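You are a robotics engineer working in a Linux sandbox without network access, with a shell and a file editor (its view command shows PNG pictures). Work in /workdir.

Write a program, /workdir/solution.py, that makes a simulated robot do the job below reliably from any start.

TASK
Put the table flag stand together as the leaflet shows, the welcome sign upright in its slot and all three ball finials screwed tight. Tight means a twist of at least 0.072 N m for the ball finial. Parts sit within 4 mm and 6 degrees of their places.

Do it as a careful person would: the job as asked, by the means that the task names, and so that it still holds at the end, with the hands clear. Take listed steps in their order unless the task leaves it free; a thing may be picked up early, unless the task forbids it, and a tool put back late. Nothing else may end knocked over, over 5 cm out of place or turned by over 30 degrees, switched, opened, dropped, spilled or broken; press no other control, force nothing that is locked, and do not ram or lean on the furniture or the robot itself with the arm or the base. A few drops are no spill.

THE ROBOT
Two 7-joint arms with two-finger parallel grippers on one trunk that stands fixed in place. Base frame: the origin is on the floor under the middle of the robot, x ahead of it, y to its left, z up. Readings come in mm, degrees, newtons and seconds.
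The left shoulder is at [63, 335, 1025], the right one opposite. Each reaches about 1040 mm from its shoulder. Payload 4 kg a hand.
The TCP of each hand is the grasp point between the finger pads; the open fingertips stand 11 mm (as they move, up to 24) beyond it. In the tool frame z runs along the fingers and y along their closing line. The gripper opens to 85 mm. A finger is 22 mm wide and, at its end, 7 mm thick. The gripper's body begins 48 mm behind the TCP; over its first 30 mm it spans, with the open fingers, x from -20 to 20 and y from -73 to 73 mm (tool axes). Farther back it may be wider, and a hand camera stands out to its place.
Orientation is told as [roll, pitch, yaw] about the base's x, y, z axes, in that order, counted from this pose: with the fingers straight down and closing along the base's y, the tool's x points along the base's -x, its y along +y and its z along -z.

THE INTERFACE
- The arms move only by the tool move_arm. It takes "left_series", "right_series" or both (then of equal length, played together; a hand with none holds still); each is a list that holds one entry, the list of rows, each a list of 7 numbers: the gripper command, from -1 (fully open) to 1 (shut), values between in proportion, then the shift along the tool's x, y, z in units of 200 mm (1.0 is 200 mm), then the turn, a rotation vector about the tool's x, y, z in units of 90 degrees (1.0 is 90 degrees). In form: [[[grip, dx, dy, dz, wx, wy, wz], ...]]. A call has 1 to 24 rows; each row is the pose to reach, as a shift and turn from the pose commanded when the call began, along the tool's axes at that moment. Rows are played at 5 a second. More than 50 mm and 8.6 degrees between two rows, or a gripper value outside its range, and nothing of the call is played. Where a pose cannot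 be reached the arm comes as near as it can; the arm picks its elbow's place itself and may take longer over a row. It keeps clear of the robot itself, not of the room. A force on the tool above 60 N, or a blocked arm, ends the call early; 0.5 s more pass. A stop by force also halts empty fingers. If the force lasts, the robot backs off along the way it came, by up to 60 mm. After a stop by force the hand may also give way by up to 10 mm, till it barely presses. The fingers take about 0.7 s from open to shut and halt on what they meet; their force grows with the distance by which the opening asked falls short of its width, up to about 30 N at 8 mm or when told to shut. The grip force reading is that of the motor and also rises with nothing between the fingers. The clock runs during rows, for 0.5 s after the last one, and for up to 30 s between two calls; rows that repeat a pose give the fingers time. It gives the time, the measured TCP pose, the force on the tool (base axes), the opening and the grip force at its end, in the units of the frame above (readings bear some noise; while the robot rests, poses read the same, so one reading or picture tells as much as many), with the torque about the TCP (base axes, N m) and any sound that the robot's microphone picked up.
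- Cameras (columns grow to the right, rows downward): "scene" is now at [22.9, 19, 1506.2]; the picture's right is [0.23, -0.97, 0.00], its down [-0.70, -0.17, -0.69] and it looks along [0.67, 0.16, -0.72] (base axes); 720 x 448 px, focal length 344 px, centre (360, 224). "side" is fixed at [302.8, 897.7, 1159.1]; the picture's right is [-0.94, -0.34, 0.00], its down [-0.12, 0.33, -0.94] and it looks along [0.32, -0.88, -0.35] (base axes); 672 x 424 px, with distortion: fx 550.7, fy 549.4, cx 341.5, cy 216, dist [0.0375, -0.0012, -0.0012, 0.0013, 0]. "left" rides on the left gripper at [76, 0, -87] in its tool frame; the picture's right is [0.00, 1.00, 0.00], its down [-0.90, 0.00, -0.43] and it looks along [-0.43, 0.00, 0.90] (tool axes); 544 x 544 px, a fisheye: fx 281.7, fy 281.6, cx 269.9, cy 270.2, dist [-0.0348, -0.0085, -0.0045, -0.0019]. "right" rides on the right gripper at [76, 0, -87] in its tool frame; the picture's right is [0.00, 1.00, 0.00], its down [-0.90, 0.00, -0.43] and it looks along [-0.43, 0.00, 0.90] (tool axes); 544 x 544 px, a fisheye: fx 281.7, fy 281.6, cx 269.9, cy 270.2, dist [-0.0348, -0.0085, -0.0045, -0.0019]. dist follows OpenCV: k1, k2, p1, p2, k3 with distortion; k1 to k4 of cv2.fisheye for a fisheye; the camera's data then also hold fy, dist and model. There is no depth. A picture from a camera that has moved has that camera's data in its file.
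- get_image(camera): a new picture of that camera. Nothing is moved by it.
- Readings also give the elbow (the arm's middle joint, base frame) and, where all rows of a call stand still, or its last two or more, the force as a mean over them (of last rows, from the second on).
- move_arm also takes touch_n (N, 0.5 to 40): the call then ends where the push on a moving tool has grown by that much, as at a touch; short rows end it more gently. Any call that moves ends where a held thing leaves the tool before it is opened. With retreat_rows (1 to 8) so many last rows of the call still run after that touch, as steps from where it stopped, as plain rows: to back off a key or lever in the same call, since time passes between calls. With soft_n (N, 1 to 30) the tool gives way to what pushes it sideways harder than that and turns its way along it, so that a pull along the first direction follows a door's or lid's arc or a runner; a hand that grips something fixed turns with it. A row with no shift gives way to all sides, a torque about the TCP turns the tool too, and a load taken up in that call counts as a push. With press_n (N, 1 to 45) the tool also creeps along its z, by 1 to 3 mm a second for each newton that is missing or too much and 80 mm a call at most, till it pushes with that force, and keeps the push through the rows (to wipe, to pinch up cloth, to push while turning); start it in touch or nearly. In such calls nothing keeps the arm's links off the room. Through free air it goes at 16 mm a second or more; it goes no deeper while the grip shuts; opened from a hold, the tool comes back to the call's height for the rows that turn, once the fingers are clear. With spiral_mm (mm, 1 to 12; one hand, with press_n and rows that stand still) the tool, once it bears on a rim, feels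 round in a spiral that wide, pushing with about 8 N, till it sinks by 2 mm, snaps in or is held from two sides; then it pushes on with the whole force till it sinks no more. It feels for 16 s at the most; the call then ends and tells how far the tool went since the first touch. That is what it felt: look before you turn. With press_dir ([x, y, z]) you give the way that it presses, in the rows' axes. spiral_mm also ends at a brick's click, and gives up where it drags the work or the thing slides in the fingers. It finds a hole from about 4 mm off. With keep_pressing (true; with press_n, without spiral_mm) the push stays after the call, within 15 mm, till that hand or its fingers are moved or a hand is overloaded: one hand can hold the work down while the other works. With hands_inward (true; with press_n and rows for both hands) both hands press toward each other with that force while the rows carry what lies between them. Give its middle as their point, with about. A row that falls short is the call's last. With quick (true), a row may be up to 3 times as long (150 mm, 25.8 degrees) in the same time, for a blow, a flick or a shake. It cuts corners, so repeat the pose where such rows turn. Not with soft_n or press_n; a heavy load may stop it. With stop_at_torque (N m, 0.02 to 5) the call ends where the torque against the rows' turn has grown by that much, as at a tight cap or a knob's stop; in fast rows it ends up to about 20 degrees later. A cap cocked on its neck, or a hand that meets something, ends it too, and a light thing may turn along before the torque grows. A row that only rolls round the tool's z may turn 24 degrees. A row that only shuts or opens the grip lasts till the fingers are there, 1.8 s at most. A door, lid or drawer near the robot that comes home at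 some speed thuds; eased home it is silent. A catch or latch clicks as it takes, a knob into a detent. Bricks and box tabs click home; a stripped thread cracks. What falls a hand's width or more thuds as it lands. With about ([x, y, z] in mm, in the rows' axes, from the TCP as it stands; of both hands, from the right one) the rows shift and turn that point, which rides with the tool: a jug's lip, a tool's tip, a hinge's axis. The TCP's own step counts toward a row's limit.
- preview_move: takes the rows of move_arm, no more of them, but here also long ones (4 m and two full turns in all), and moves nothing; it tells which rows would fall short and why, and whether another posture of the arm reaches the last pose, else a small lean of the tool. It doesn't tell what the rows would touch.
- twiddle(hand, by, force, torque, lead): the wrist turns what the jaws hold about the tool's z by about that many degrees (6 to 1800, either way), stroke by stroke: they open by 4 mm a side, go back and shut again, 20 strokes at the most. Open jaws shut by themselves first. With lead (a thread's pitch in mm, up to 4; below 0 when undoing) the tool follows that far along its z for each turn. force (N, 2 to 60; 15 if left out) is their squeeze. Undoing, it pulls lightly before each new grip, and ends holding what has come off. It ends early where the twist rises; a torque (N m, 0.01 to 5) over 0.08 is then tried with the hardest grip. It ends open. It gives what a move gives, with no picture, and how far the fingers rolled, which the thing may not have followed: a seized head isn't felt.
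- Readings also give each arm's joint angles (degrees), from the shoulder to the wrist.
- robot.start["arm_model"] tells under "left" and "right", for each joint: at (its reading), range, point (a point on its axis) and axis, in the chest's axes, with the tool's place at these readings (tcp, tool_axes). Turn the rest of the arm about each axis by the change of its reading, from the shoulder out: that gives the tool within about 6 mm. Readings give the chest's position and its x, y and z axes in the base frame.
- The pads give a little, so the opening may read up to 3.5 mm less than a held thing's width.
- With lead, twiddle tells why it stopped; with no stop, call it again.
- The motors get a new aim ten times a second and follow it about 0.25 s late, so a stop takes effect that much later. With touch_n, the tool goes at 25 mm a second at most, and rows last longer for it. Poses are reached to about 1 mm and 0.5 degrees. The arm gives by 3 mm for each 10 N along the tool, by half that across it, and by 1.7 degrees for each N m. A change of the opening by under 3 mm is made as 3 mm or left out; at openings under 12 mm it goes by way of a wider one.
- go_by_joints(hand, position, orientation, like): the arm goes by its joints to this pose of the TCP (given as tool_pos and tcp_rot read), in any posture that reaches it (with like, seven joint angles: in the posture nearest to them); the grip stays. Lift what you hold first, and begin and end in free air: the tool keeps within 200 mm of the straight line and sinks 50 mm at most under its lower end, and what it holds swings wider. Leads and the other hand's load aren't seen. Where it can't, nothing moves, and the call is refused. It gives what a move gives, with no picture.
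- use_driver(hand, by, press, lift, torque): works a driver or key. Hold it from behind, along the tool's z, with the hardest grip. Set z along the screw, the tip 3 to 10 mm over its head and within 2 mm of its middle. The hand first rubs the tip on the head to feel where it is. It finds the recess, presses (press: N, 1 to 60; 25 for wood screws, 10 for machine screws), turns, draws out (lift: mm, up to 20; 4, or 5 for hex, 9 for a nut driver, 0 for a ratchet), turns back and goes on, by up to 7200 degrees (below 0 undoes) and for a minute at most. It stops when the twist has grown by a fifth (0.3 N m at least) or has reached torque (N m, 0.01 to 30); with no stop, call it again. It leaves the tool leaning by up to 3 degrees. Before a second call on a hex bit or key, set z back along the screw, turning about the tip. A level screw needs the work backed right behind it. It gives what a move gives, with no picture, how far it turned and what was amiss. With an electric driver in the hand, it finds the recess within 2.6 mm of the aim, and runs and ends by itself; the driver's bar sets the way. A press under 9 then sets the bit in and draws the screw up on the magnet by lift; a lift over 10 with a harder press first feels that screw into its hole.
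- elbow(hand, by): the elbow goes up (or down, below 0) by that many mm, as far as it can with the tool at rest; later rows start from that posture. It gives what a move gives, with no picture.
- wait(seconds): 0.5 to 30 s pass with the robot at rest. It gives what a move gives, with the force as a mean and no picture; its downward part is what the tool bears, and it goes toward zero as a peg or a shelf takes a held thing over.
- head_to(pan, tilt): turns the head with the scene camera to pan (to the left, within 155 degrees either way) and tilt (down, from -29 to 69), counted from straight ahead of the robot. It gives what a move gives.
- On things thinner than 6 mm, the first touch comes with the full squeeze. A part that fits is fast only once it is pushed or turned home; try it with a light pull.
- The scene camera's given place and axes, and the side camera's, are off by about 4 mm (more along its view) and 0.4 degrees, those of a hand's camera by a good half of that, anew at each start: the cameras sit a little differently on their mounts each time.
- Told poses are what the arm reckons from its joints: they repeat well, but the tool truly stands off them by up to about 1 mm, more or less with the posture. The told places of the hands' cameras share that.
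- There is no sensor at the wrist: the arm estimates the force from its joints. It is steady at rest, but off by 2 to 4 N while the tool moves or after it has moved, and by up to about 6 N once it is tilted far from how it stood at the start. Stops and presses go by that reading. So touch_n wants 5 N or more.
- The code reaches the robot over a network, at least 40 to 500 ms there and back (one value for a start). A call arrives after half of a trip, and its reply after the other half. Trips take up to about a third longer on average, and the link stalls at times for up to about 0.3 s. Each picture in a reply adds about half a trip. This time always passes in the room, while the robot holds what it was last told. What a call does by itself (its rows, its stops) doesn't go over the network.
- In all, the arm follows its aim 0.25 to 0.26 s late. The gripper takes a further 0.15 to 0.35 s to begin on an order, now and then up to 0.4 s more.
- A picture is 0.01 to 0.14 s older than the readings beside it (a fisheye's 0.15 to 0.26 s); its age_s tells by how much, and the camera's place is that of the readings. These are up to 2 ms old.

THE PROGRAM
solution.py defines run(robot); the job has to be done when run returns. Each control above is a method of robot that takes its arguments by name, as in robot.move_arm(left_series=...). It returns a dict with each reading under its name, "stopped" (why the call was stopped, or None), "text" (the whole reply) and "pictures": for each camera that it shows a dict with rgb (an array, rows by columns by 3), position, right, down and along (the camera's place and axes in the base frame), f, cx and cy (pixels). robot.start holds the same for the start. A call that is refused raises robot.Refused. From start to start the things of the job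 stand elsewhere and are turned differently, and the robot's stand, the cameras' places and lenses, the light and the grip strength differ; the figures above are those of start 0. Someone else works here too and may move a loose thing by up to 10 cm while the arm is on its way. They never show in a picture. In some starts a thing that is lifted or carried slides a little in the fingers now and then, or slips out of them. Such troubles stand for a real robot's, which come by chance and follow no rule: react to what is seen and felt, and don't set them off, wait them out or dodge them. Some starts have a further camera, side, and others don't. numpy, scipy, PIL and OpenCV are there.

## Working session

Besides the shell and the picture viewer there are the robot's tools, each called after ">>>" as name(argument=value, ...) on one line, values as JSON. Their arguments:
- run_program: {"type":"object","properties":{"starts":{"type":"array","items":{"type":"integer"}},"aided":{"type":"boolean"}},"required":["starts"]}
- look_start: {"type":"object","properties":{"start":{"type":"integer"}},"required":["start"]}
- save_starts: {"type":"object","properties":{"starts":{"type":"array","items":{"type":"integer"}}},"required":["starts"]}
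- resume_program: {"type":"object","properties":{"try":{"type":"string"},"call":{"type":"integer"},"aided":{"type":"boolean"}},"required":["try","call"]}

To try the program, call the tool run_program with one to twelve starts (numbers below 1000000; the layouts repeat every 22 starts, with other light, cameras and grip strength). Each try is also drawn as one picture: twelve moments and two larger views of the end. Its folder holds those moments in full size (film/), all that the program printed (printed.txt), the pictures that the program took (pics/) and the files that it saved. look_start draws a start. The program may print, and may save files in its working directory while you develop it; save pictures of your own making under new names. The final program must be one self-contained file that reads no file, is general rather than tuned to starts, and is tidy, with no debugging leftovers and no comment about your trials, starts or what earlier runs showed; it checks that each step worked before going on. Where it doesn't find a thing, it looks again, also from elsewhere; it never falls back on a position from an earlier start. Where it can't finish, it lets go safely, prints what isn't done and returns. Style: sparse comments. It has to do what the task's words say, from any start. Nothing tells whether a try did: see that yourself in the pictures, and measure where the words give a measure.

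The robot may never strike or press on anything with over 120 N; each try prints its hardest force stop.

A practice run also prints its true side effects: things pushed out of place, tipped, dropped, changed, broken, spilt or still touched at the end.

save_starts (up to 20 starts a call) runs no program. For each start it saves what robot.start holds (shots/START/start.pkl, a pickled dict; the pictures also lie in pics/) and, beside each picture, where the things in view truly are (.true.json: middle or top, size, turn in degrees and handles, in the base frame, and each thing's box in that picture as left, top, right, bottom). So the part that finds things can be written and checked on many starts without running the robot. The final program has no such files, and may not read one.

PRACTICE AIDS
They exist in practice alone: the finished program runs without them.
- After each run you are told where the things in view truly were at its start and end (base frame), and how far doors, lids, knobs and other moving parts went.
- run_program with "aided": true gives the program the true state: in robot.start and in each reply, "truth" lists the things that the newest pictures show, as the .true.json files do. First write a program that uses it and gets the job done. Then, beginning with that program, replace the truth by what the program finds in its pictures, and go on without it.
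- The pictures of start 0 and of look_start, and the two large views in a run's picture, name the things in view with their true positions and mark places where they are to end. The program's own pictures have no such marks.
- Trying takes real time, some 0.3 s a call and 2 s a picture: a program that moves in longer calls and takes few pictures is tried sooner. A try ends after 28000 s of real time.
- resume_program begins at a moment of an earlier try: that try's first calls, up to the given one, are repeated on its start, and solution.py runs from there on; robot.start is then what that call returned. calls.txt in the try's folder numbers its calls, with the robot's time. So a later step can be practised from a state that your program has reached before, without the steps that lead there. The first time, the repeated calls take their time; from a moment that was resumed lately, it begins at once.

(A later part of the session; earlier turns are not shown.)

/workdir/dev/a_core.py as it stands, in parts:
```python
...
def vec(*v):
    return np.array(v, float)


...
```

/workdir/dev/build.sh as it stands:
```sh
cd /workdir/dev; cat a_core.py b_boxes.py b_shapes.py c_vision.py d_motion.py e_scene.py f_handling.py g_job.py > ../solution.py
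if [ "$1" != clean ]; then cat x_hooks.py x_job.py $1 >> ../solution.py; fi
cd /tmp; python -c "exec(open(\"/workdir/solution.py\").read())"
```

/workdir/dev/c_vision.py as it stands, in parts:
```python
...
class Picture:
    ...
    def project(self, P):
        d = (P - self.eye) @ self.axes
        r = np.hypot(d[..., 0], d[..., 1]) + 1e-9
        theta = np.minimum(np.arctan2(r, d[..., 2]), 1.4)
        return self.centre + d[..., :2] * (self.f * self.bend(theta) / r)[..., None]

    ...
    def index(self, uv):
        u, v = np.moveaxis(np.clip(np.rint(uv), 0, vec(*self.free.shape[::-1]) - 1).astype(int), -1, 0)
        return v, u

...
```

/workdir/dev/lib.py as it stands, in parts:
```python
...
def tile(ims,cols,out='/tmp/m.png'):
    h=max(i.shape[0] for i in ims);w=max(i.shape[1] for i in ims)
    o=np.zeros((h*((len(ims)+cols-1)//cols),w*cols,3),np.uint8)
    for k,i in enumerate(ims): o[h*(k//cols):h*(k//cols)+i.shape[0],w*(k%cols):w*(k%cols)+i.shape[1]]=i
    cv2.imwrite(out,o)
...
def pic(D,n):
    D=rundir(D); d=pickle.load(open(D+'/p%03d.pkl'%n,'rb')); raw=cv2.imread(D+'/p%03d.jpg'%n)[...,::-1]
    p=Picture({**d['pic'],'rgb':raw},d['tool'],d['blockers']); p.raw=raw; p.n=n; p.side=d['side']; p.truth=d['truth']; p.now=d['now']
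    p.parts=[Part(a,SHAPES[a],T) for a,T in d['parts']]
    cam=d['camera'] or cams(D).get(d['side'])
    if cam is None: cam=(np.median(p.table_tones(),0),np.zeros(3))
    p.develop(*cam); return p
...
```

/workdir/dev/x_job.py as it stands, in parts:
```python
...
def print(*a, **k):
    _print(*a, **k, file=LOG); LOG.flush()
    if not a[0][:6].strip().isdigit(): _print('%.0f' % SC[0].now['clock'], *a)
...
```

```bash
cd /workdir; sh dev/build.sh clean; cp solution.py dev/final_v3.py; diff dev/final_v2.py solution.py; cut -c1-190 runs/050_start223/log.txt | grep -vE "twist|left [0-9]|inspect" | head -50; ls -la --time-style=full-iso runs/050_start223 | head -12; ls -ld --time-style=full-iso runs/048_* runs/047* runs/045_start200 runs/045_start211
```

```text
1424a1425,1426
>     misses = 0  # grasps that have failed in a row
> 
1443c1445
<         keep = bite >= grasps.bite
---
>         keep = (bite >= grasps.bite) & (clearance(carried(T, finger_beads(grasps.width)), near, 1) > -1)
1531a1534
>         self.misses += 1
1532a1536
>         self.misses = 0
1731c1735
<         """Pushes a lying part that offers no grasp along its freest way, with the fingers shut."""
---
>         """Pushes a lying part that can't be grasped along its freest way, with the fingers shut."""
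1753a1758,1759
>         if self.misses in (2, 4) and self.find(part):
>             self.nudge(part)
  2624 survey 
  2699  survey []
  2699 review 
  2722 examine base True p14 [737.6  83.2 755.6] 
  2722 STEP ['put a finial on'] cpu 9
  2736 examine ball finial True p16 [556.4  91.3 748.3] 
  2736 pick ball finial left w18 slew 0 lean 12 [565.3  92.2 767.8]
  2760  close_in left open 17.6 off [ 0.2 -0.4  0.2] F [-0.6, -2.0, 3.0] | f5 p17 ball f 26/41 d[0.9 0.6 0. ] 
  2763  fit_load f6 p18 ball f 20/40 d[ 0.6  0.7 -0.7] 
  2783  carry True lean 75
  2796  fit_load f7 p19,20 base 167/237 155/336 d[1.4 1.6 0.8] ; short  54/76 29/40 d[1.8 1.2 1.2] ; pink f 113/175 23/37 d[1.7 1.1 0.6] ; ball f 13/42 5/16 d[ 1.   0.4 -0.6] 
  2798  carry False lean 75
  2801  fit_load f8 p21,22 base 157/217 170/315 d[-0.1 -0.2  0.7] ; short  59/75 23/40 d[-0.2 -0.4  1.2] ; pink f 101/174 24/38 d[-0.4 -0.4  0.8] ; ball f 12/42 5/16 d[-0.   0.   0.6] 
  2807  fit_load f9 p23,24 base 181/234 177/317 d[0.1 0.  0.7] ; short  52/72 23/37 d[ 0.3 -0.5  1.1] ; pink f 115/177 19/38 d[-0.1 -0.7  0.7] ; ball f 15/39 5/18 d[ 0.5  0.1 -0.3] 
  2807  offset [ 1.1 -0.9  0.5]
  2813  fit_load f10 p25,26 base 179/223 161/315 d[-0.6  0.2  1.4] ; short  54/72 23/36 d[-0.2 -0.1  5.8] ; pink f 125/177 11/38 d[ 0.  -0.   5.3] ; ball f 14/40 3/18 d[0.3 0.2 0.5] 
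  2813  offset [ 1.  -0.6  0.9]
  2822  offset [0.8 0.1 0.5]
  2822  confirm f11 p27,28 base 278/350 156/316 d[ 0.7 -0.2  0.7] ; short  46/56 25/37 d[-0.2 -0.4  0.9] ; pink f 88/138 15/38 d[-0.9 -0.4  0.9] ; ball f 22/40 19/31 d[-1.9  0.1  1. ] 
  2822 STEP ['screw a finial tight'] cpu 13
  2822  screwing_plan ('left', array([ 25. ,  47.3, -72.7]), array([749.5, 173.4, 805.2]), 'lean 80')
  2857  close_in right open 11.7 off [ 0.2  0.2 -0.1] F [-1.3, -1.1, -0.6] | f12 p29 base 171/270 d[-1.2 -1.3 -0.5] ; short  39/60 d[-0.7 -0.8 -0.7] ; pink f 99/167 d[-0.4 -0.7 -1.3] ; ball 
  2874  close_in left open 17.2 off [-0.7 -0.3  0.3] F [-2.4, -1.8, 2.8] | f13 p30,31 base 80/117 95/157 d[-0.4  1.3  0.1] ; short  0/0 2/11 d[-0.7  1.  -0.3] ; pink f 43/78 120/218 d[-1.3  
  3134 STEP ['check the stand'] cpu 28
  3134 review 
  3171 examine base True p58 [737.9  83.2 754.2] 
  3171 STEP [] cpu 32
The flag stand is together.
cpu 32 pictures 58
total 10328
drwxr-xr-x   4 agent agent    4096 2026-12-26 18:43:50.166484721 +0000 .
drwxr-xr-x 171 agent agent    4096 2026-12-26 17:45:56.926338225 +0000 ..
-rw-r--r--   1 agent agent   33284 1970-01-01 00:00:00.000000000 +0000 calls.txt
-rw-r--r--   1 agent agent    6677 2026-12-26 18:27:59.797082729 +0000 f001.pkl
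-rw-r--r--   1 agent agent    6607 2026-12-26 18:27:59.934562758 +0000 f002.pkl
-rw-r--r--   1 agent agent    6385 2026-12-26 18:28:00.550284108 +0000 f003.pkl
-rw-r--r--   1 agent agent    6610 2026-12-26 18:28:01.201314384 +0000 f004.pkl
-rw-r--r--   1 agent agent    6337 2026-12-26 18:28:26.461419431 +0000 f005.pkl
-rw-r--r--   1 agent agent    6337 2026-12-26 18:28:37.891038366 +0000 f006.pkl
-rw-r--r--   1 agent agent    6608 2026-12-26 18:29:24.006281900 +0000 f007.pkl
-rw-r--r--   1 agent agent    6608 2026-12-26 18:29:31.467308667 +0000 f008.pkl
drwxr-xr-x 4 agent agent  4096 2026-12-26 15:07:49.357938055 +0000 runs/045_start200
drwxr-xr-x 4 agent agent  4096 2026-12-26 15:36:53.658011627 +0000 runs/045_start211
drwxr-xr-x 4 agent agent 12288 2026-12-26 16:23:13.362128870 +0000 runs/047_start203
drwxr-xr-x 4 agent agent  4096 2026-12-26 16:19:44.762120072 +0000 runs/047_start211
drwxr-xr-x 4 agent agent  4096 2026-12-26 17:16:48.146264465 +0000 runs/048_start212
drwxr-xr-x 4 agent agent  4096 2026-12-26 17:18:58.190269950 +0000 runs/048_start213
drwxr-xr-x 4 agent agent  4096 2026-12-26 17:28:00.318292816 +0000 runs/048_start214
drwxr-xr-x 4 agent agent  4096 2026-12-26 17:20:37.322274131 +0000 runs/048_start215
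drwxr-xr-x 4 agent agent  4096 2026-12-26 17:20:12.746273094 +0000 runs/048_start216
drwxr-xr-x 4 agent agent  4096 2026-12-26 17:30:15.530298519 +0000 runs/048_start217
drwxr-xr-x 4 agent agent  4096 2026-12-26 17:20:29.726273810 +0000 runs/048_start218
drwxr-xr-x 4 agent agent  4096 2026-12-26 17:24:37.110284245 +0000 runs/048_start219
drwxr-xr-x 4 agent agent  4096 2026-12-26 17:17:39.266266621 +0000 runs/048_start220
drwxr-xr-x 4 agent agent  4096 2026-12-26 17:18:47.170269485 +0000 runs/048_start221
drwxr-xr-x 4 agent agent  4096 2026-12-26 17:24:15.842283348 +0000 runs/048_start222
drwxr-xr-x 4 agent agent  4096 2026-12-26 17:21:22.446276034 +0000 runs/048_start223
```

View /workdir/runs/050_start223/film.png

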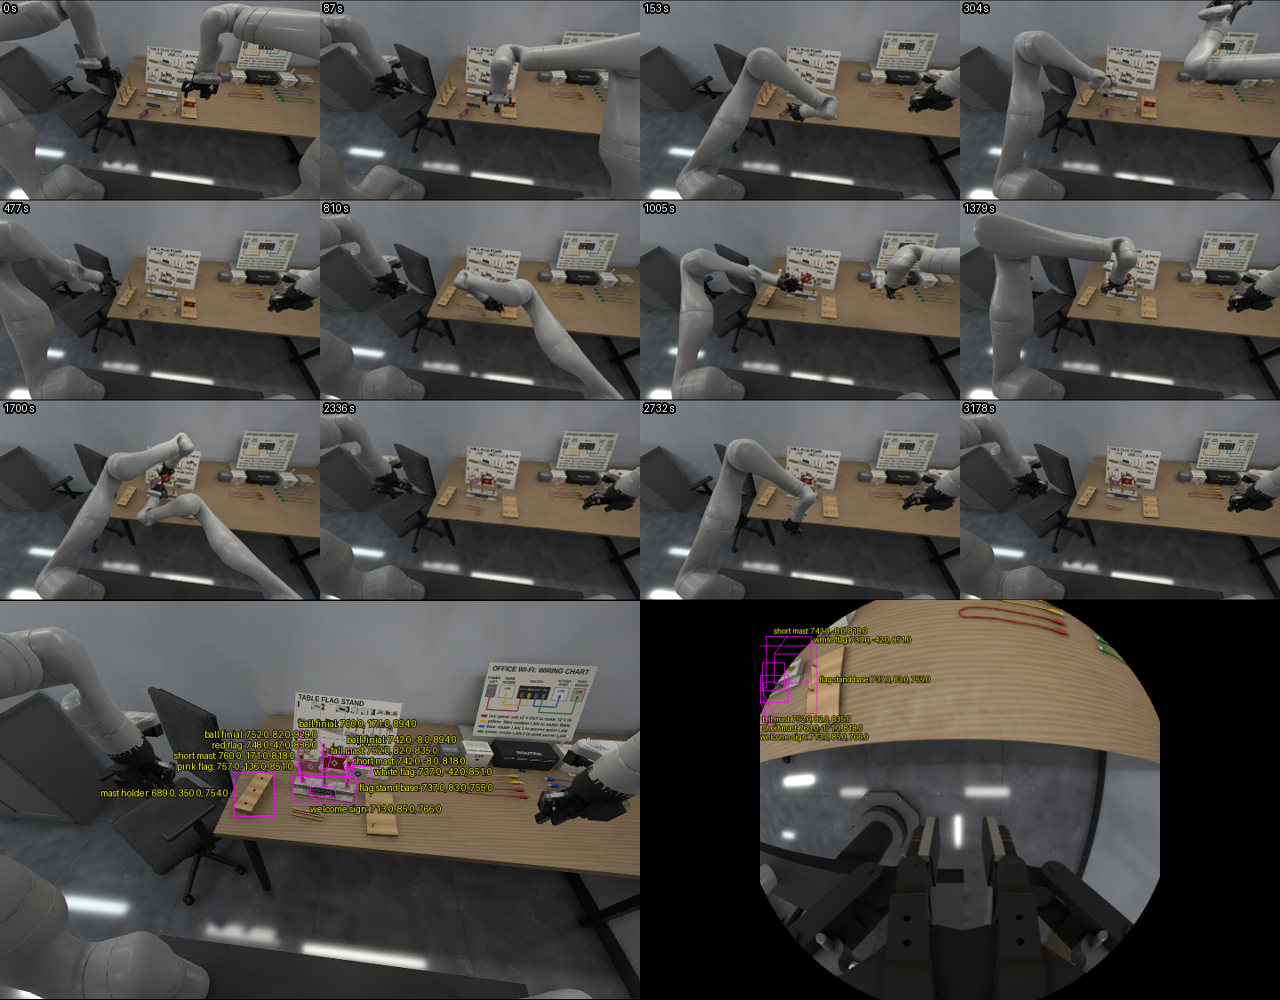

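```bash
cd /workdir; python3 -c "
import cv2,numpy as np
cv2.imwrite('/tmp/m.png',np.hstack([cv2.resize(cv2.imread('runs/050_start223/p%03d.jpg'%n),None,fx=1.4,fy=1.4,interpolation=cv2.INTER_CUBIC) for n in (57,58)]))"; cmp solution.py dev/final_v3.py && tail -12 solution.py; awk 'length>120' solution.py | wc -l; cd dev; OMP_NUM_THREADS=1 timeout 100 python tplan.py '[3]'
```

```text
def run(robot):
    job = Job(robot)
    done = job.assemble()
    job.withdraw()
    if done:
        print("The flag stand is together.")
    else:
        undone = [f"the {part.name} isn't mounted" for part in job.pieces if not part.rides_on(job.base)]
        undone += ["a finial isn't tight" for finial in job.finials if finial not in job.tight]
        print("Not done:", "; ".join(undone or ["the flags' direction isn't confirmed"]))
0
3 True 14s x737 we:l4/15 sh:r12/45 sh:l12/45 ta:l12/45 wh:l2/30@45 pi:l2/30@45 re:l2/30@45 ba:r18/28 [r32/120] ba:l18/28 [l32/120] ba:l18/28 [l18/120]
```

View /tmp/m.png

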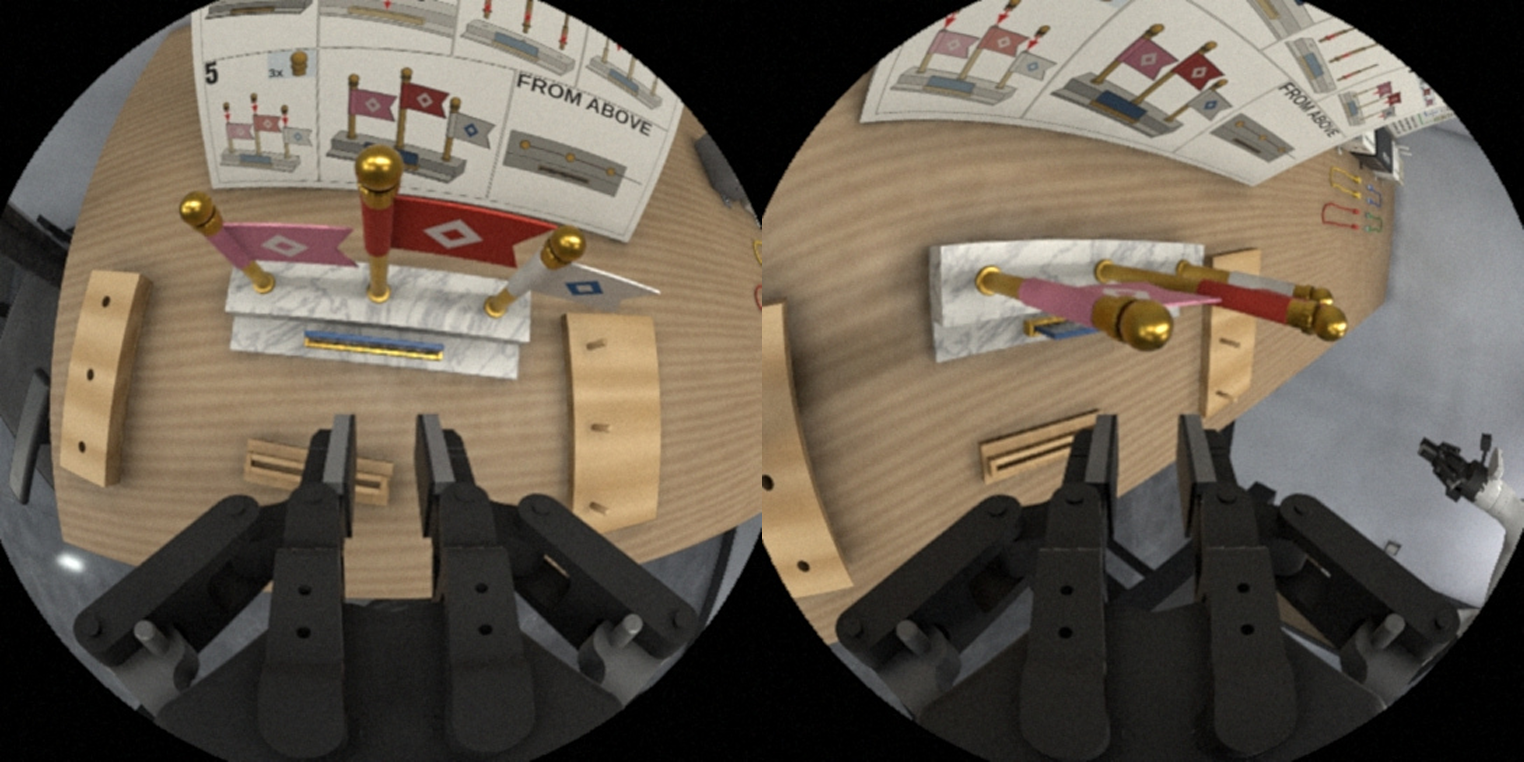

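```bash
cd /workdir/dev; OMP_NUM_THREADS=1 python3 - <<'E'
from lib import *
D='/workdir/runs/050_start223'; P=vec(713,85,770); ims=[]
for n in list(range(1,36))+[56]:
    p=pic(D,n); d=p.eye-P
    uv=p.project(P[None])[0]
    if d[0]<-100 and abs(d[1])<1.2*abs(d[0]) and d[2]<1.9*abs(d[0]) and 70<uv[0]<474 and 70<uv[1]<474 and p.free[p.index(uv[None])][0]:
        u,v=uv.astype(int); im=cv2.resize(p.raw[v-70:v+70,u-70:u+70,::-1],(420,420),interpolation=cv2.INTER_CUBIC); cv2.putText(im,str(n),(2,16),0,.6,(0,255,255),1); ims.append(im)
print(len(ims)); tile(ims[:8],4)
E
```

```text
4
```

View /tmp/m.png

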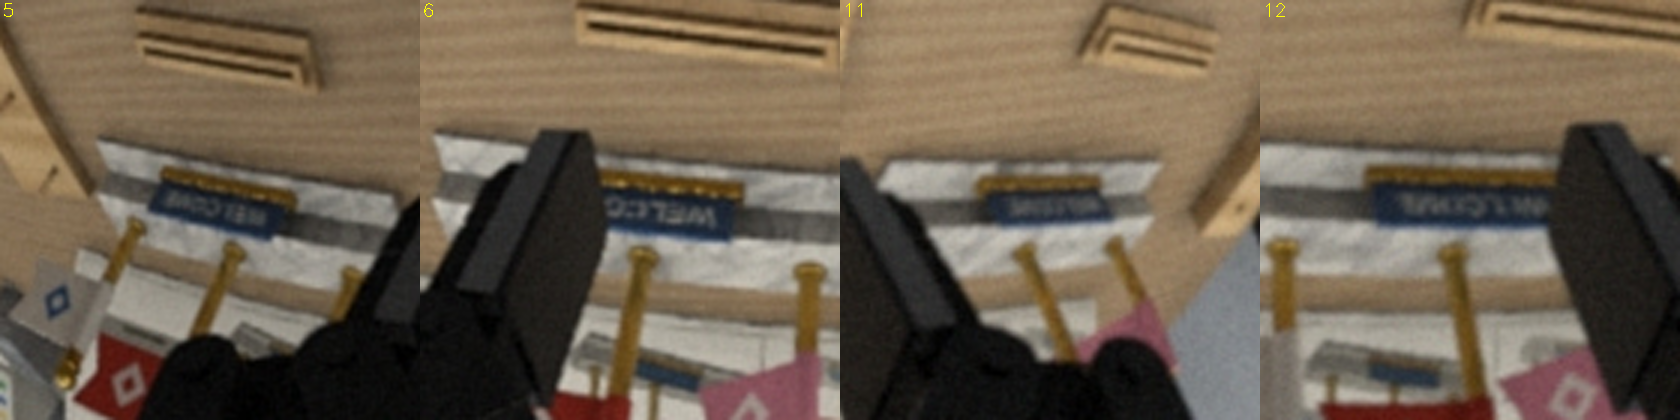

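>>> run_program(starts=[224,225,226,227,228,229,230,231,232,233], aided=false)

```text
start 224: the program ran to its end; ended at 2323 s after 1057 calls; force stops 0; side effects: none; picture: runs/051_start224/film.png
truly, at the start (base frame, mm): flag stand base middle [739.0, 78.0, 755.0], turned -94.0 degrees; short mast middle [576.0, 373.0, 816.0], turned -15.0 degrees; pink flag middle [544.0, -4.0, 767.0], turned -7.0 degrees; tall mast middle [711.0, 337.0, 833.0], turned -15.0 degrees; red flag middle [537.0, 179.0, 767.0], turned 11.0 degrees; short mast middle [644.0, 355.0, 816.0], turned -15.0 degrees; white flag middle [779.0, -168.0, 744.0], turned -77.0 degrees; welcome sign middle [652.0, 144.0, 766.0], turned -94.0 degrees; ball finial middle [630.0, -6.0, 749.0], turned -6.0 degrees; ball finial middle [739.0, 262.0, 749.0], turned -140.0 degrees; ball finial middle [541.0, 248.0, 749.0], turned -159.0 degrees; flag holder middle [639.0, -138.0, 761.0], turned -83.0 degrees
truly, at the end (base frame, mm): flag stand base middle [739.0, 78.0, 755.0], turned -94.0 degrees; short mast middle [760.0, 167.0, 818.0], turned -52.0 degrees; pink flag middle [758.0, 133.0, 851.0], turned -94.0 degrees; tall mast middle [754.0, 78.0, 835.0], turned -15.0 degrees; red flag middle [751.0, 43.0, 886.0], turned -94.0 degrees; short mast middle [748.0, -13.0, 818.0], turned -97.0 degrees; white flag middle [745.0, -47.0, 851.0], turned -94.0 degrees; welcome sign middle [715.0, 80.0, 766.0], turned -94.0 degrees; ball finial middle [748.0, -13.0, 894.0], turned 93.0 degrees; ball finial middle [754.0, 78.0, 929.0], turned 85.0 degrees; ball finial middle [760.0, 167.0, 894.0], turned 76.0 degrees; mast holder middle [644.0, 355.0, 754.0], turned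 -105.0 degrees
The flag stand is together.

start 225: the program ran to its end; ended at 2256 s after 1044 calls; force stops 0; side effects: none; picture: runs/051_start225/film.png
truly, at the start (base frame, mm): flag stand base middle [714.0, 102.0, 755.0], turned -89.0 degrees; short mast middle [558.0, 332.0, 816.0], turned -3.0 degrees; pink flag middle [661.0, -138.0, 781.0], turned -96.0 degrees; tall mast middle [698.0, 325.0, 833.0], turned -3.0 degrees; red flag middle [788.0, 88.0, 767.0], turned 92.0 degrees; short mast middle [628.0, 328.0, 816.0], turned -3.0 degrees; white flag middle [602.0, 133.0, 767.0], turned -71.0 degrees; welcome sign middle [635.0, 118.0, 766.0], turned -88.0 degrees; ball finial middle [562.0, 0.0, 749.0], turned -95.0 degrees; ball finial middle [590.0, 214.0, 749.0], turned -85.0 degrees; ball finial middle [531.0, 102.0, 749.0], turned -94.0 degrees; flag holder middle [668.0, -104.0, 761.0], turned -96.0 degrees; sign holder middle [635.0, 118.0, 748.0], turned -88.0 degrees
truly, at the end (base frame, mm): flag stand base middle [715.0, 102.0, 755.0], turned -89.0 degrees; short mast middle [731.0, 12.0, 818.0], turned -85.0 degrees; pink flag middle [728.0, 158.0, 851.0], turned -89.0 degrees; tall mast middle [730.0, 102.0, 835.0], turned -109.0 degrees; red flag middle [730.0, 67.0, 886.0], turned -89.0 degrees; short mast middle [727.0, 193.0, 818.0], turned -93.0 degrees; white flag middle [732.0, -23.0, 851.0], turned -88.0 degrees; welcome sign middle [690.0, 102.0, 766.0], turned -89.0 degrees; ball finial middle [731.0, 12.0, 894.0], turned 72.0 degrees; ball finial middle [730.0, 102.0, 929.0], turned 76.0 degrees; ball finial middle [727.0, 193.0, 894.0], turned 86.0 degrees; mast holder middle [628.0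, 328.0, 754.0], turned -93.0 degrees
The flag stand is together.

start 226: the program ran to its end; ended at 2091 s after 1157 calls; force stops 0; side effects: none; picture: runs/051_start226/film.png
truly, at the start (base frame, mm): flag stand base middle [718.0, 127.0, 755.0], turned -90.0 degrees; short mast middle [550.0, 327.0, 816.0], turned -4.0 degrees; pink flag middle [600.0, -134.0, 744.0], turned -105.0 degrees; tall mast middle [690.0, 318.0, 833.0], turned -4.0 degrees; red flag middle [697.0, -47.0, 767.0], turned 178.0 degrees; short mast middle [620.0, 323.0, 816.0], turned -4.0 degrees; white flag middle [756.0, -152.0, 781.0], turned 9.0 degrees; welcome sign middle [639.0, 94.0, 766.0], turned -90.0 degrees; ball finial middle [792.0, 240.0, 749.0], turned 56.0 degrees; ball finial middle [534.0, -92.0, 749.0], turned -56.0 degrees; ball finial middle [562.0, 190.0, 749.0], turned 4.0 degrees; mast holder middle [620.0, 323.0, 754.0], turned -94.0 degrees; flag holder middle [732.0, -169.0, 761.0], turned -102.0 degrees; sign holder middle [639.0, 94.0, 748.0], turned -90.0 degrees
truly, at the end (base frame, mm): flag stand base middle [718.0, 127.0, 755.0], turned -90.0 degrees; short mast middle [733.0, 217.0, 818.0], turned -12.0 degrees; pink flag middle [733.0, 182.0, 851.0], turned -91.0 degrees; tall mast middle [733.0, 127.0, 835.0], turned 2.0 degrees; red flag middle [733.0, 92.0, 886.0], turned -90.0 degrees; short mast middle [732.0, 37.0, 818.0], turned -56.0 degrees; white flag middle [732.0, 2.0, 851.0], turned -91.0 degrees; welcome sign middle [694.0, 127.0, 766.0], turned -91.0 degrees; ball finial middle [732.0, 37.0, 894.0], turned 148.0 degrees; ball finial middle [733.0, 217.0, 894.0], turned 83.0 degrees; ball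 finial middle [733.0, 127.0, 929.0], turned 94.0 degrees; mast holder middle [620.0, 322.0, 754.0], turned -94.0 degrees
The flag stand is together.

start 227: the program ran to its end; ended at 2836 s after 1457 calls; force stops 0; side effects: none; picture: runs/051_start227/film.png
truly, at the start (base frame, mm): flag stand base middle [712.0, 164.0, 755.0], turned -95.0 degrees; short mast middle [672.0, 410.0, 816.0], turned 0.0 degrees; pink flag middle [803.0, 28.0, 767.0], turned -73.0 degrees; tall mast middle [812.0, 411.0, 833.0], turned 0.0 degrees; red flag middle [642.0, -217.0, 767.0], turned -60.0 degrees; short mast middle [742.0, 411.0, 816.0], turned 0.0 degrees; white flag middle [561.0, 7.0, 767.0], turned -6.0 degrees; welcome sign middle [592.0, 196.0, 766.0], turned -87.0 degrees; ball finial middle [625.0, 312.0, 749.0], turned 105.0 degrees; ball finial middle [536.0, 170.0, 749.0], turned -175.0 degrees; ball finial middle [551.0, 306.0, 749.0], turned -10.0 degrees; mast holder middle [742.0, 411.0, 754.0], turned -90.0 degrees; sign holder middle [592.0, 196.0, 748.0], turned -87.0 degrees; flag holder middle [735.0, -127.0, 761.0], turned -92.0 degrees
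truly, at the end (base frame, mm): flag stand base middle [712.0, 171.0, 755.0], turned -94.0 degrees; short mast middle [721.0, 80.0, 818.0], turned -51.0 degrees; pink flag middle [730.0, 225.0, 851.0], turned -94.0 degrees; tall mast middle [727.0, 170.0, 835.0], turned -75.0 degrees; red flag middle [725.0, 135.0, 886.0], turned -94.0 degrees; short mast middle [732.0, 260.0, 818.0], turned -54.0 degrees; white flag middle [718.0, 46.0, 851.0], turned -94.0 degrees; welcome sign middle [688.0, 173.0, 766.0], turned 86.0 degrees; ball finial middle [721.0, 80.0, 894.0], turned 80.0 degrees; ball finial middle [727.0, 170.0, 929.0], turned -25.0 degrees; ball finial middle [732.0, 260.0, 894.0], turned 78.0 degrees; sign holder middle [592.0, 196.0, 748.0], turned -87.0 degrees; mast holder middle [742.0, 410.0, 754.0], turned -90.0 degrees
Could not set a mast: the tall mast doesn't go in
Could not set a mast: the tall mast can't be placed as it is held
Could not put a finial on: the ball finial has left the tool
The flag stand is together.

start 228: the program ran to its end; ended at 2322 s after 1129 calls; force stops 0; side effects: none; picture: runs/051_start228/film.png
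truly, at the start (base frame, mm): flag stand base middle [753.0, 43.0, 755.0], turned -101.0 degrees; short mast middle [552.0, 230.0, 816.0], turned 2.0 degrees; pink flag middle [562.0, -248.0, 767.0], turned -120.0 degrees; tall mast middle [692.0, 236.0, 833.0], turned 2.0 degrees; red flag middle [592.0, -119.0, 775.0], turned -68.0 degrees; short mast middle [622.0, 233.0, 816.0], turned 2.0 degrees; white flag middle [548.0, 44.0, 767.0], turned -136.0 degrees; welcome sign middle [645.0, 15.0, 766.0], turned -96.0 degrees; ball finial middle [728.0, 331.0, 749.0], turned 72.0 degrees; ball finial middle [547.0, 135.0, 749.0], turned -27.0 degrees; ball finial middle [634.0, 122.0, 749.0], turned 13.0 degrees; mast holder middle [622.0, 233.0, 754.0], turned -88.0 degrees; flag holder middle [690.0, -212.0, 761.0], turned -95.0 degrees; sign holder middle [645.0, 15.0, 748.0], turned -96.0 degrees
truly, at the end (base frame, mm): flag stand base middle [753.0, 44.0, 755.0], turned -101.0 degrees; short mast middle [784.0, 129.0, 818.0], turned -95.0 degrees; pink flag middle [777.0, 95.0, 851.0], turned -101.0 degrees; tall mast middle [768.0, 41.0, 835.0], turned -59.0 degrees; red flag middle [760.0, 7.0, 886.0], turned -102.0 degrees; short mast middle [751.0, -48.0, 818.0], turned -109.0 degrees; white flag middle [744.0, -82.0, 851.0], turned -101.0 degrees; welcome sign middle [729.0, 48.0, 766.0], turned -101.0 degrees; ball finial middle [784.0, 129.0, 894.0], turned 97.0 degrees; ball finial middle [751.0, -48.0, 894.0], turned 104.0 degrees; ball finial middle [768.0, 41.0, 929.0], turned 72.0 degrees; mast holder middle [622.0, 233.0, 754.0], turned -88.0 degrees
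Could not put the white flag on: the white flag has left the tool
Could not put the pink flag on: stopped (right hand): the held thing left the tool; the commanded pose is now the measured one
The flag stand is together.

start 229: the program ran to its end; ended at 2755 s after 1449 calls; force stops 0; side effects: none; picture: runs/051_start229/film.png
truly, at the start (base frame, mm): flag stand base middle [726.0, 119.0, 755.0], turned -90.0 degrees; short mast middle [546.0, 301.0, 816.0], turned -2.0 degrees; pink flag middle [669.0, 102.0, 755.0], turned 104.0 degrees; tall mast middle [686.0, 297.0, 833.0], turned -2.0 degrees; red flag middle [642.0, -165.0, 781.0], turned -90.0 degrees; short mast middle [616.0, 299.0, 816.0], turned -2.0 degrees; white flag middle [593.0, -15.0, 767.0], turned -173.0 degrees; welcome sign middle [615.0, 107.0, 766.0], turned -78.0 degrees; ball finial middle [569.0, 220.0, 749.0], turned -126.0 degrees; ball finial middle [544.0, 374.0, 749.0], turned 14.0 degrees; ball finial middle [520.0, 187.0, 749.0], turned -72.0 degrees; flag holder middle [698.0, -136.0, 761.0], turned -102.0 degrees; mast holder middle [616.0, 299.0, 754.0], turned -92.0 degrees; sign holder middle [615.0, 107.0, 748.0], turned -78.0 degrees
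truly, at the end (base frame, mm): flag stand base middle [726.0, 119.0, 755.0], turned -90.0 degrees; short mast middle [743.0, 207.0, 818.0], turned 105.0 degrees; pink flag middle [772.0, 183.0, 849.0], turned -40.0 degrees; tall mast middle [741.0, 119.0, 835.0], turned -65.0 degrees; red flag middle [741.0, 85.0, 886.0], turned -90.0 degrees; short mast middle [741.0, 29.0, 818.0], turned 34.0 degrees; white flag middle [741.0, -6.0, 851.0], turned -90.0 degrees; welcome sign middle [702.0, 119.0, 766.0], turned -90.0 degrees; ball finial middle [741.0, 119.0, 929.0], turned 74.0 degrees; ball finial middle [858.0, 158.0, 749.0], turned 95.0 degrees; ball finial middle [741.0, 29.0, 894.0], turned 113.0 degrees; mast holder middle [616.0, 299.0, 754.0], turned -92.0 degrees
Could not put a finial on: the ball finial isn't seen in its place
Could not put a finial on: the ball finial isn't seen in its place
Could not put a finial on: there is no grasp for the ball finial
Could not put a finial on: there is no grasp for the ball finial
Could not put a finial on: there is no grasp for the ball finial
Could not put a finial on: there is no grasp for the ball finial
Could not put a finial on: there is no grasp for the ball finial
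Not done: the ball finial isn't mounted; a finial isn't tight

start 230: the program ran to its end; ended at 2429 s after 1192 calls; force stops 0; side effects: none; picture: runs/051_start230/film.png
truly, at the start (base frame, mm): flag stand base middle [737.0, 129.0, 755.0], turned 90.0 degrees; short mast middle [596.0, 306.0, 816.0], turned 13.0 degrees; pink flag middle [783.0, -214.0, 767.0], turned 42.0 degrees; tall mast middle [732.0, 338.0, 833.0], turned 13.0 degrees; red flag middle [644.0, -167.0, 781.0], turned 34.0 degrees; short mast middle [664.0, 322.0, 816.0], turned 13.0 degrees; white flag middle [639.0, 194.0, 767.0], turned 8.0 degrees; welcome sign middle [637.0, 5.0, 766.0], turned -92.0 degrees; ball finial middle [593.0, 111.0, 749.0], turned 166.0 degrees; ball finial middle [816.0, 184.0, 749.0], turned -20.0 degrees; ball finial middle [779.0, -31.0, 749.0], turned 178.0 degrees; flag holder middle [662.0, -152.0, 761.0], turned -95.0 degrees; sign holder middle [637.0, 5.0, 748.0], turned -92.0 degrees; mast holder middle [664.0, 322.0, 754.0], turned -77.0 degrees
truly, at the end (base frame, mm): flag stand base middle [738.0, 129.0, 755.0], turned 90.0 degrees; short mast middle [723.0, 39.0, 818.0], turned 82.0 degrees; pink flag middle [723.0, 74.0, 851.0], turned 89.0 degrees; tall mast middle [723.0, 129.0, 835.0], turned 7.0 degrees; red flag middle [723.0, 164.0, 886.0], turned 90.0 degrees; short mast middle [724.0, 219.0, 818.0], turned 53.0 degrees; white flag middle [724.0, 254.0, 851.0], turned 90.0 degrees; welcome sign middle [762.0, 129.0, 766.0], turned -90.0 degrees; ball finial middle [723.0, 39.0, 894.0], turned -137.0 degrees; ball finial middle [723.0, 129.0, 929.0], turned -175.0 degrees; ball finial middle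 [724.0, 219.0, 894.0], turned -155.0 degrees; mast holder middle [664.0, 323.0, 754.0], turned -78.0 degrees
Could not put the red flag on: stopped in row 6 (right hand): the held thing left the tool; the commanded pose is now the measured one
The flag stand is together.

start 231: the program ran to its end; ended at 2125 s after 1066 calls; force stops 0; side effects: none; picture: runs/051_start231/film.png
truly, at the start (base frame, mm): flag stand base middle [749.0, 96.0, 755.0], turned -85.0 degrees; short mast middle [620.0, 369.0, 816.0], turned -11.0 degrees; pink flag middle [693.0, -205.0, 767.0], turned -36.0 degrees; tall mast middle [757.0, 343.0, 833.0], turned -11.0 degrees; red flag middle [528.0, -35.0, 767.0], turned -178.0 degrees; short mast middle [688.0, 356.0, 816.0], turned -11.0 degrees; white flag middle [777.0, -139.0, 744.0], turned 15.0 degrees; welcome sign middle [614.0, 57.0, 766.0], turned -106.0 degrees; ball finial middle [575.0, 166.0, 749.0], turned -9.0 degrees; ball finial middle [773.0, 256.0, 749.0], turned -7.0 degrees; ball finial middle [631.0, 164.0, 749.0], turned 167.0 degrees; flag holder middle [627.0, -98.0, 761.0], turned -92.0 degrees; sign holder middle [614.0, 57.0, 748.0], turned -106.0 degrees
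truly, at the end (base frame, mm): flag stand base middle [749.0, 97.0, 755.0], turned -85.0 degrees; short mast middle [771.0, 8.0, 818.0], turned -34.0 degrees; pink flag middle [758.0, 153.0, 851.0], turned -85.0 degrees; tall mast middle [763.0, 98.0, 835.0], turned -53.0 degrees; red flag middle [767.0, 64.0, 886.0], turned -85.0 degrees; short mast middle [755.0, 187.0, 818.0], turned -147.0 degrees; white flag middle [774.0, -27.0, 851.0], turned -86.0 degrees; welcome sign middle [725.0, 94.0, 766.0], turned -85.0 degrees; ball finial middle [763.0, 98.0, 929.0], turned 158.0 degrees; ball finial middle [771.0, 8.0, 894.0], turned 48.0 degrees; ball finial middle [755.0, 187.0, 894.0], turned 78.0 degrees; mast holder middle [688.0, 356.0, 754.0], turned -101.0 degrees
The flag stand is together.

start 232: the program ran to its end; ended at 2361 s after 1059 calls; force stops 0; side effects: none; picture: runs/051_start232/film.png
truly, at the start (base frame, mm): flag stand base middle [706.0, -6.0, 755.0], turned 89.0 degrees; short mast middle [634.0, 201.0, 816.0], turned 29.0 degrees; pink flag middle [716.0, -293.0, 767.0], turned 3.0 degrees; tall mast middle [756.0, 269.0, 833.0], turned 29.0 degrees; red flag middle [591.0, -127.0, 744.0], turned 9.0 degrees; short mast middle [695.0, 235.0, 816.0], turned 29.0 degrees; white flag middle [756.0, -215.0, 781.0], turned 0.0 degrees; welcome sign middle [590.0, -32.0, 766.0], turned -102.0 degrees; ball finial middle [817.0, 109.0, 749.0], turned -84.0 degrees; ball finial middle [594.0, 116.0, 749.0], turned 62.0 degrees; ball finial middle [550.0, 240.0, 749.0], turned 43.0 degrees; mast holder middle [695.0, 235.0, 754.0], turned -61.0 degrees; flag holder middle [669.0, -206.0, 761.0], turned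 -87.0 degrees; sign holder middle [590.0, -32.0, 748.0], turned -102.0 degrees
truly, at the end (base frame, mm): flag stand base middle [706.0, -6.0, 755.0], turned 88.0 degrees; short mast middle [689.0, -96.0, 818.0], turned 86.0 degrees; pink flag middle [690.0, -61.0, 851.0], turned 88.0 degrees; tall mast middle [691.0, -5.0, 835.0], turned 78.0 degrees; red flag middle [692.0, 30.0, 886.0], turned 88.0 degrees; short mast middle [693.0, 84.0, 818.0], turned 83.0 degrees; white flag middle [694.0, 119.0, 851.0], turned 88.0 degrees; welcome sign middle [730.0, -6.0, 766.0], turned -92.0 degrees; ball finial middle [691.0, -5.0, 929.0], turned 146.0 degrees; ball finial middle [689.0, -96.0, 894.0], turned 165.0 degrees; ball finial middle [693.0, 84.0, 894.0], turned -136.0 degrees
The flag stand is together.

start 233: the program ran to its end; ended at 1610 s after 779 calls; force stops 0; side effects: none; picture: runs/051_start233/film.png
truly, at the start (base frame, mm): flag stand base middle [738.0, 30.0, 755.0], turned 107.0 degrees; short mast middle [607.0, 224.0, 816.0], turned 1.0 degrees; pink flag middle [775.0, -249.0, 767.0], turned -93.0 degrees; tall mast middle [747.0, 226.0, 833.0], turned 1.0 degrees; red flag middle [540.0, -258.0, 767.0], turned -84.0 degrees; short mast middle [677.0, 225.0, 816.0], turned 1.0 degrees; white flag middle [529.0, -100.0, 767.0], turned -39.0 degrees; welcome sign middle [591.0, 33.0, 766.0], turned -77.0 degrees; ball finial middle [525.0, 171.0, 749.0], turned 35.0 degrees; ball finial middle [670.0, -132.0, 749.0], turned 15.0 degrees; ball finial middle [528.0, -25.0, 749.0], turned 48.0 degrees; mast holder middle [677.0, 225.0, 754.0], turned -89.0 degrees; sign holder middle [591.0, 33.0, 748.0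], turned -77.0 degrees; flag holder middle [649.0, -242.0, 761.0], turned -87.0 degrees
truly, at the end (base frame, mm): flag stand base middle [737.0, 30.0, 755.0], turned 107.0 degrees; short mast middle [697.0, 112.0, 818.0], turned 103.0 degrees; pink flag middle [765.0, -28.0, 851.0], turned 64.0 degrees; tall mast middle [723.0, 26.0, 835.0], turned 18.0 degrees; red flag middle [749.0, 51.0, 886.0], turned 43.0 degrees; short mast middle [749.0, -60.0, 818.0], turned -55.0 degrees; white flag middle [687.0, 145.0, 851.0], turned 107.0 degrees; welcome sign middle [761.0, 37.0, 766.0], turned -73.0 degrees; ball finial middle [525.0, 171.0, 749.0], turned 35.0 degrees; ball finial middle [723.0, 26.0, 933.0], turned 25.0 degrees; ball finial middle [697.0, 112.0, 894.0], turned -105.0 degrees; sign holder middle [590.0, 33.0, 748.0], turned -76.0 degrees; leaflet middle [936.0, -32.0, 873.0], turned -88.0 degrees; flag holder middle [649.0, -242.0, 761.0], turned -87.0 degrees; mast holder middle [677.0, 225.0, 754.0], turned -89.0 degrees
Could not screw a finial tight: the finial doesn't go down its thread
Could not screw a finial tight: the right arm finds no way back
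Could not screw a finial tight: the right arm finds no way back
Could not screw a finial tight: the right arm finds no way back
Could not screw a finial tight: the right arm finds no way back
Could not screw a finial tight: the right arm finds no way back
Could not screw a finial tight: the right arm finds no way back
Could not draw the hands back: the right arm finds no way back
Not done: the ball finial isn't mounted; a finial isn't tight; a finial isn't tight
```

```bash
cd /workdir; cmp solution.py runs/051_start233/solution.py && echo "solution.py is the tested file"; python3 -c "
import cv2,numpy as np
cv2.imwrite('/tmp/m.png',np.vstack([cv2.imread('runs/051_start%d/film.png'%n)[600:] for n in (229,233)]))"
```

```text
solution.py is the tested file
```

View /tmp/m.png

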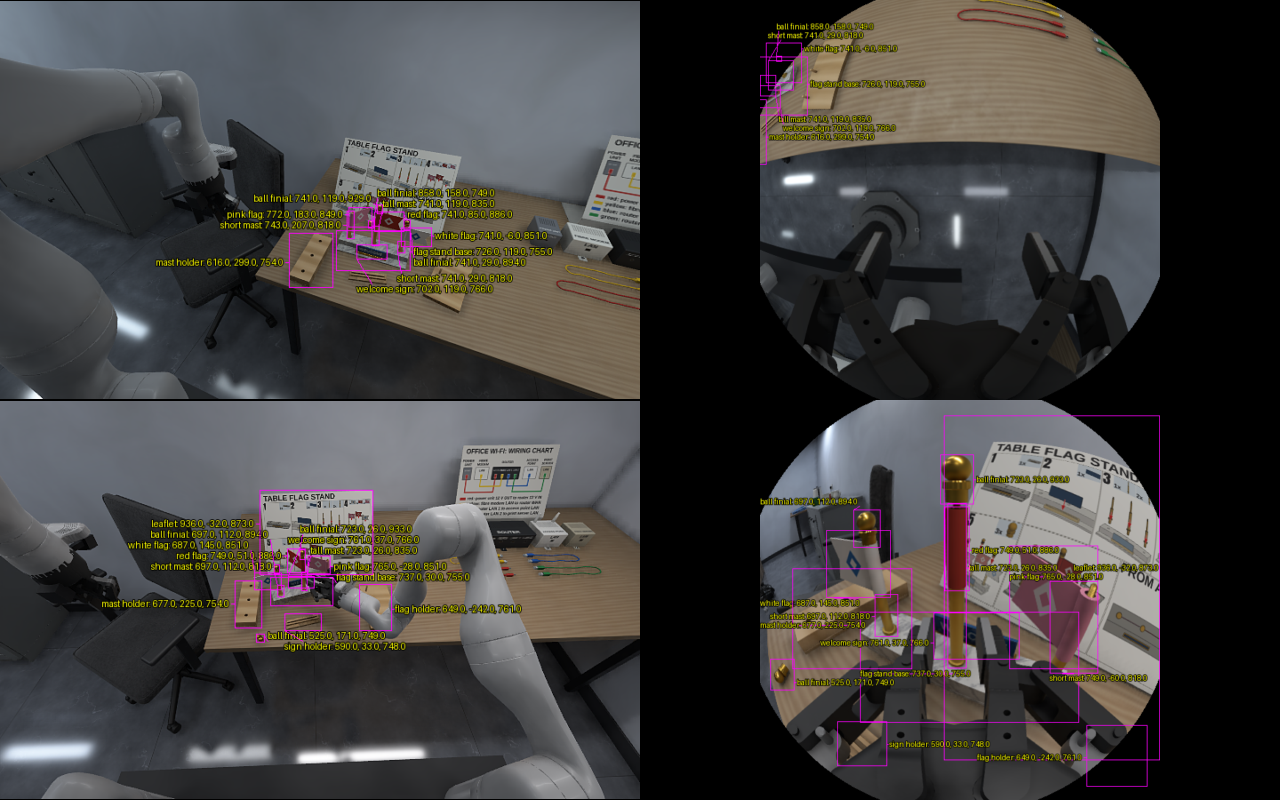

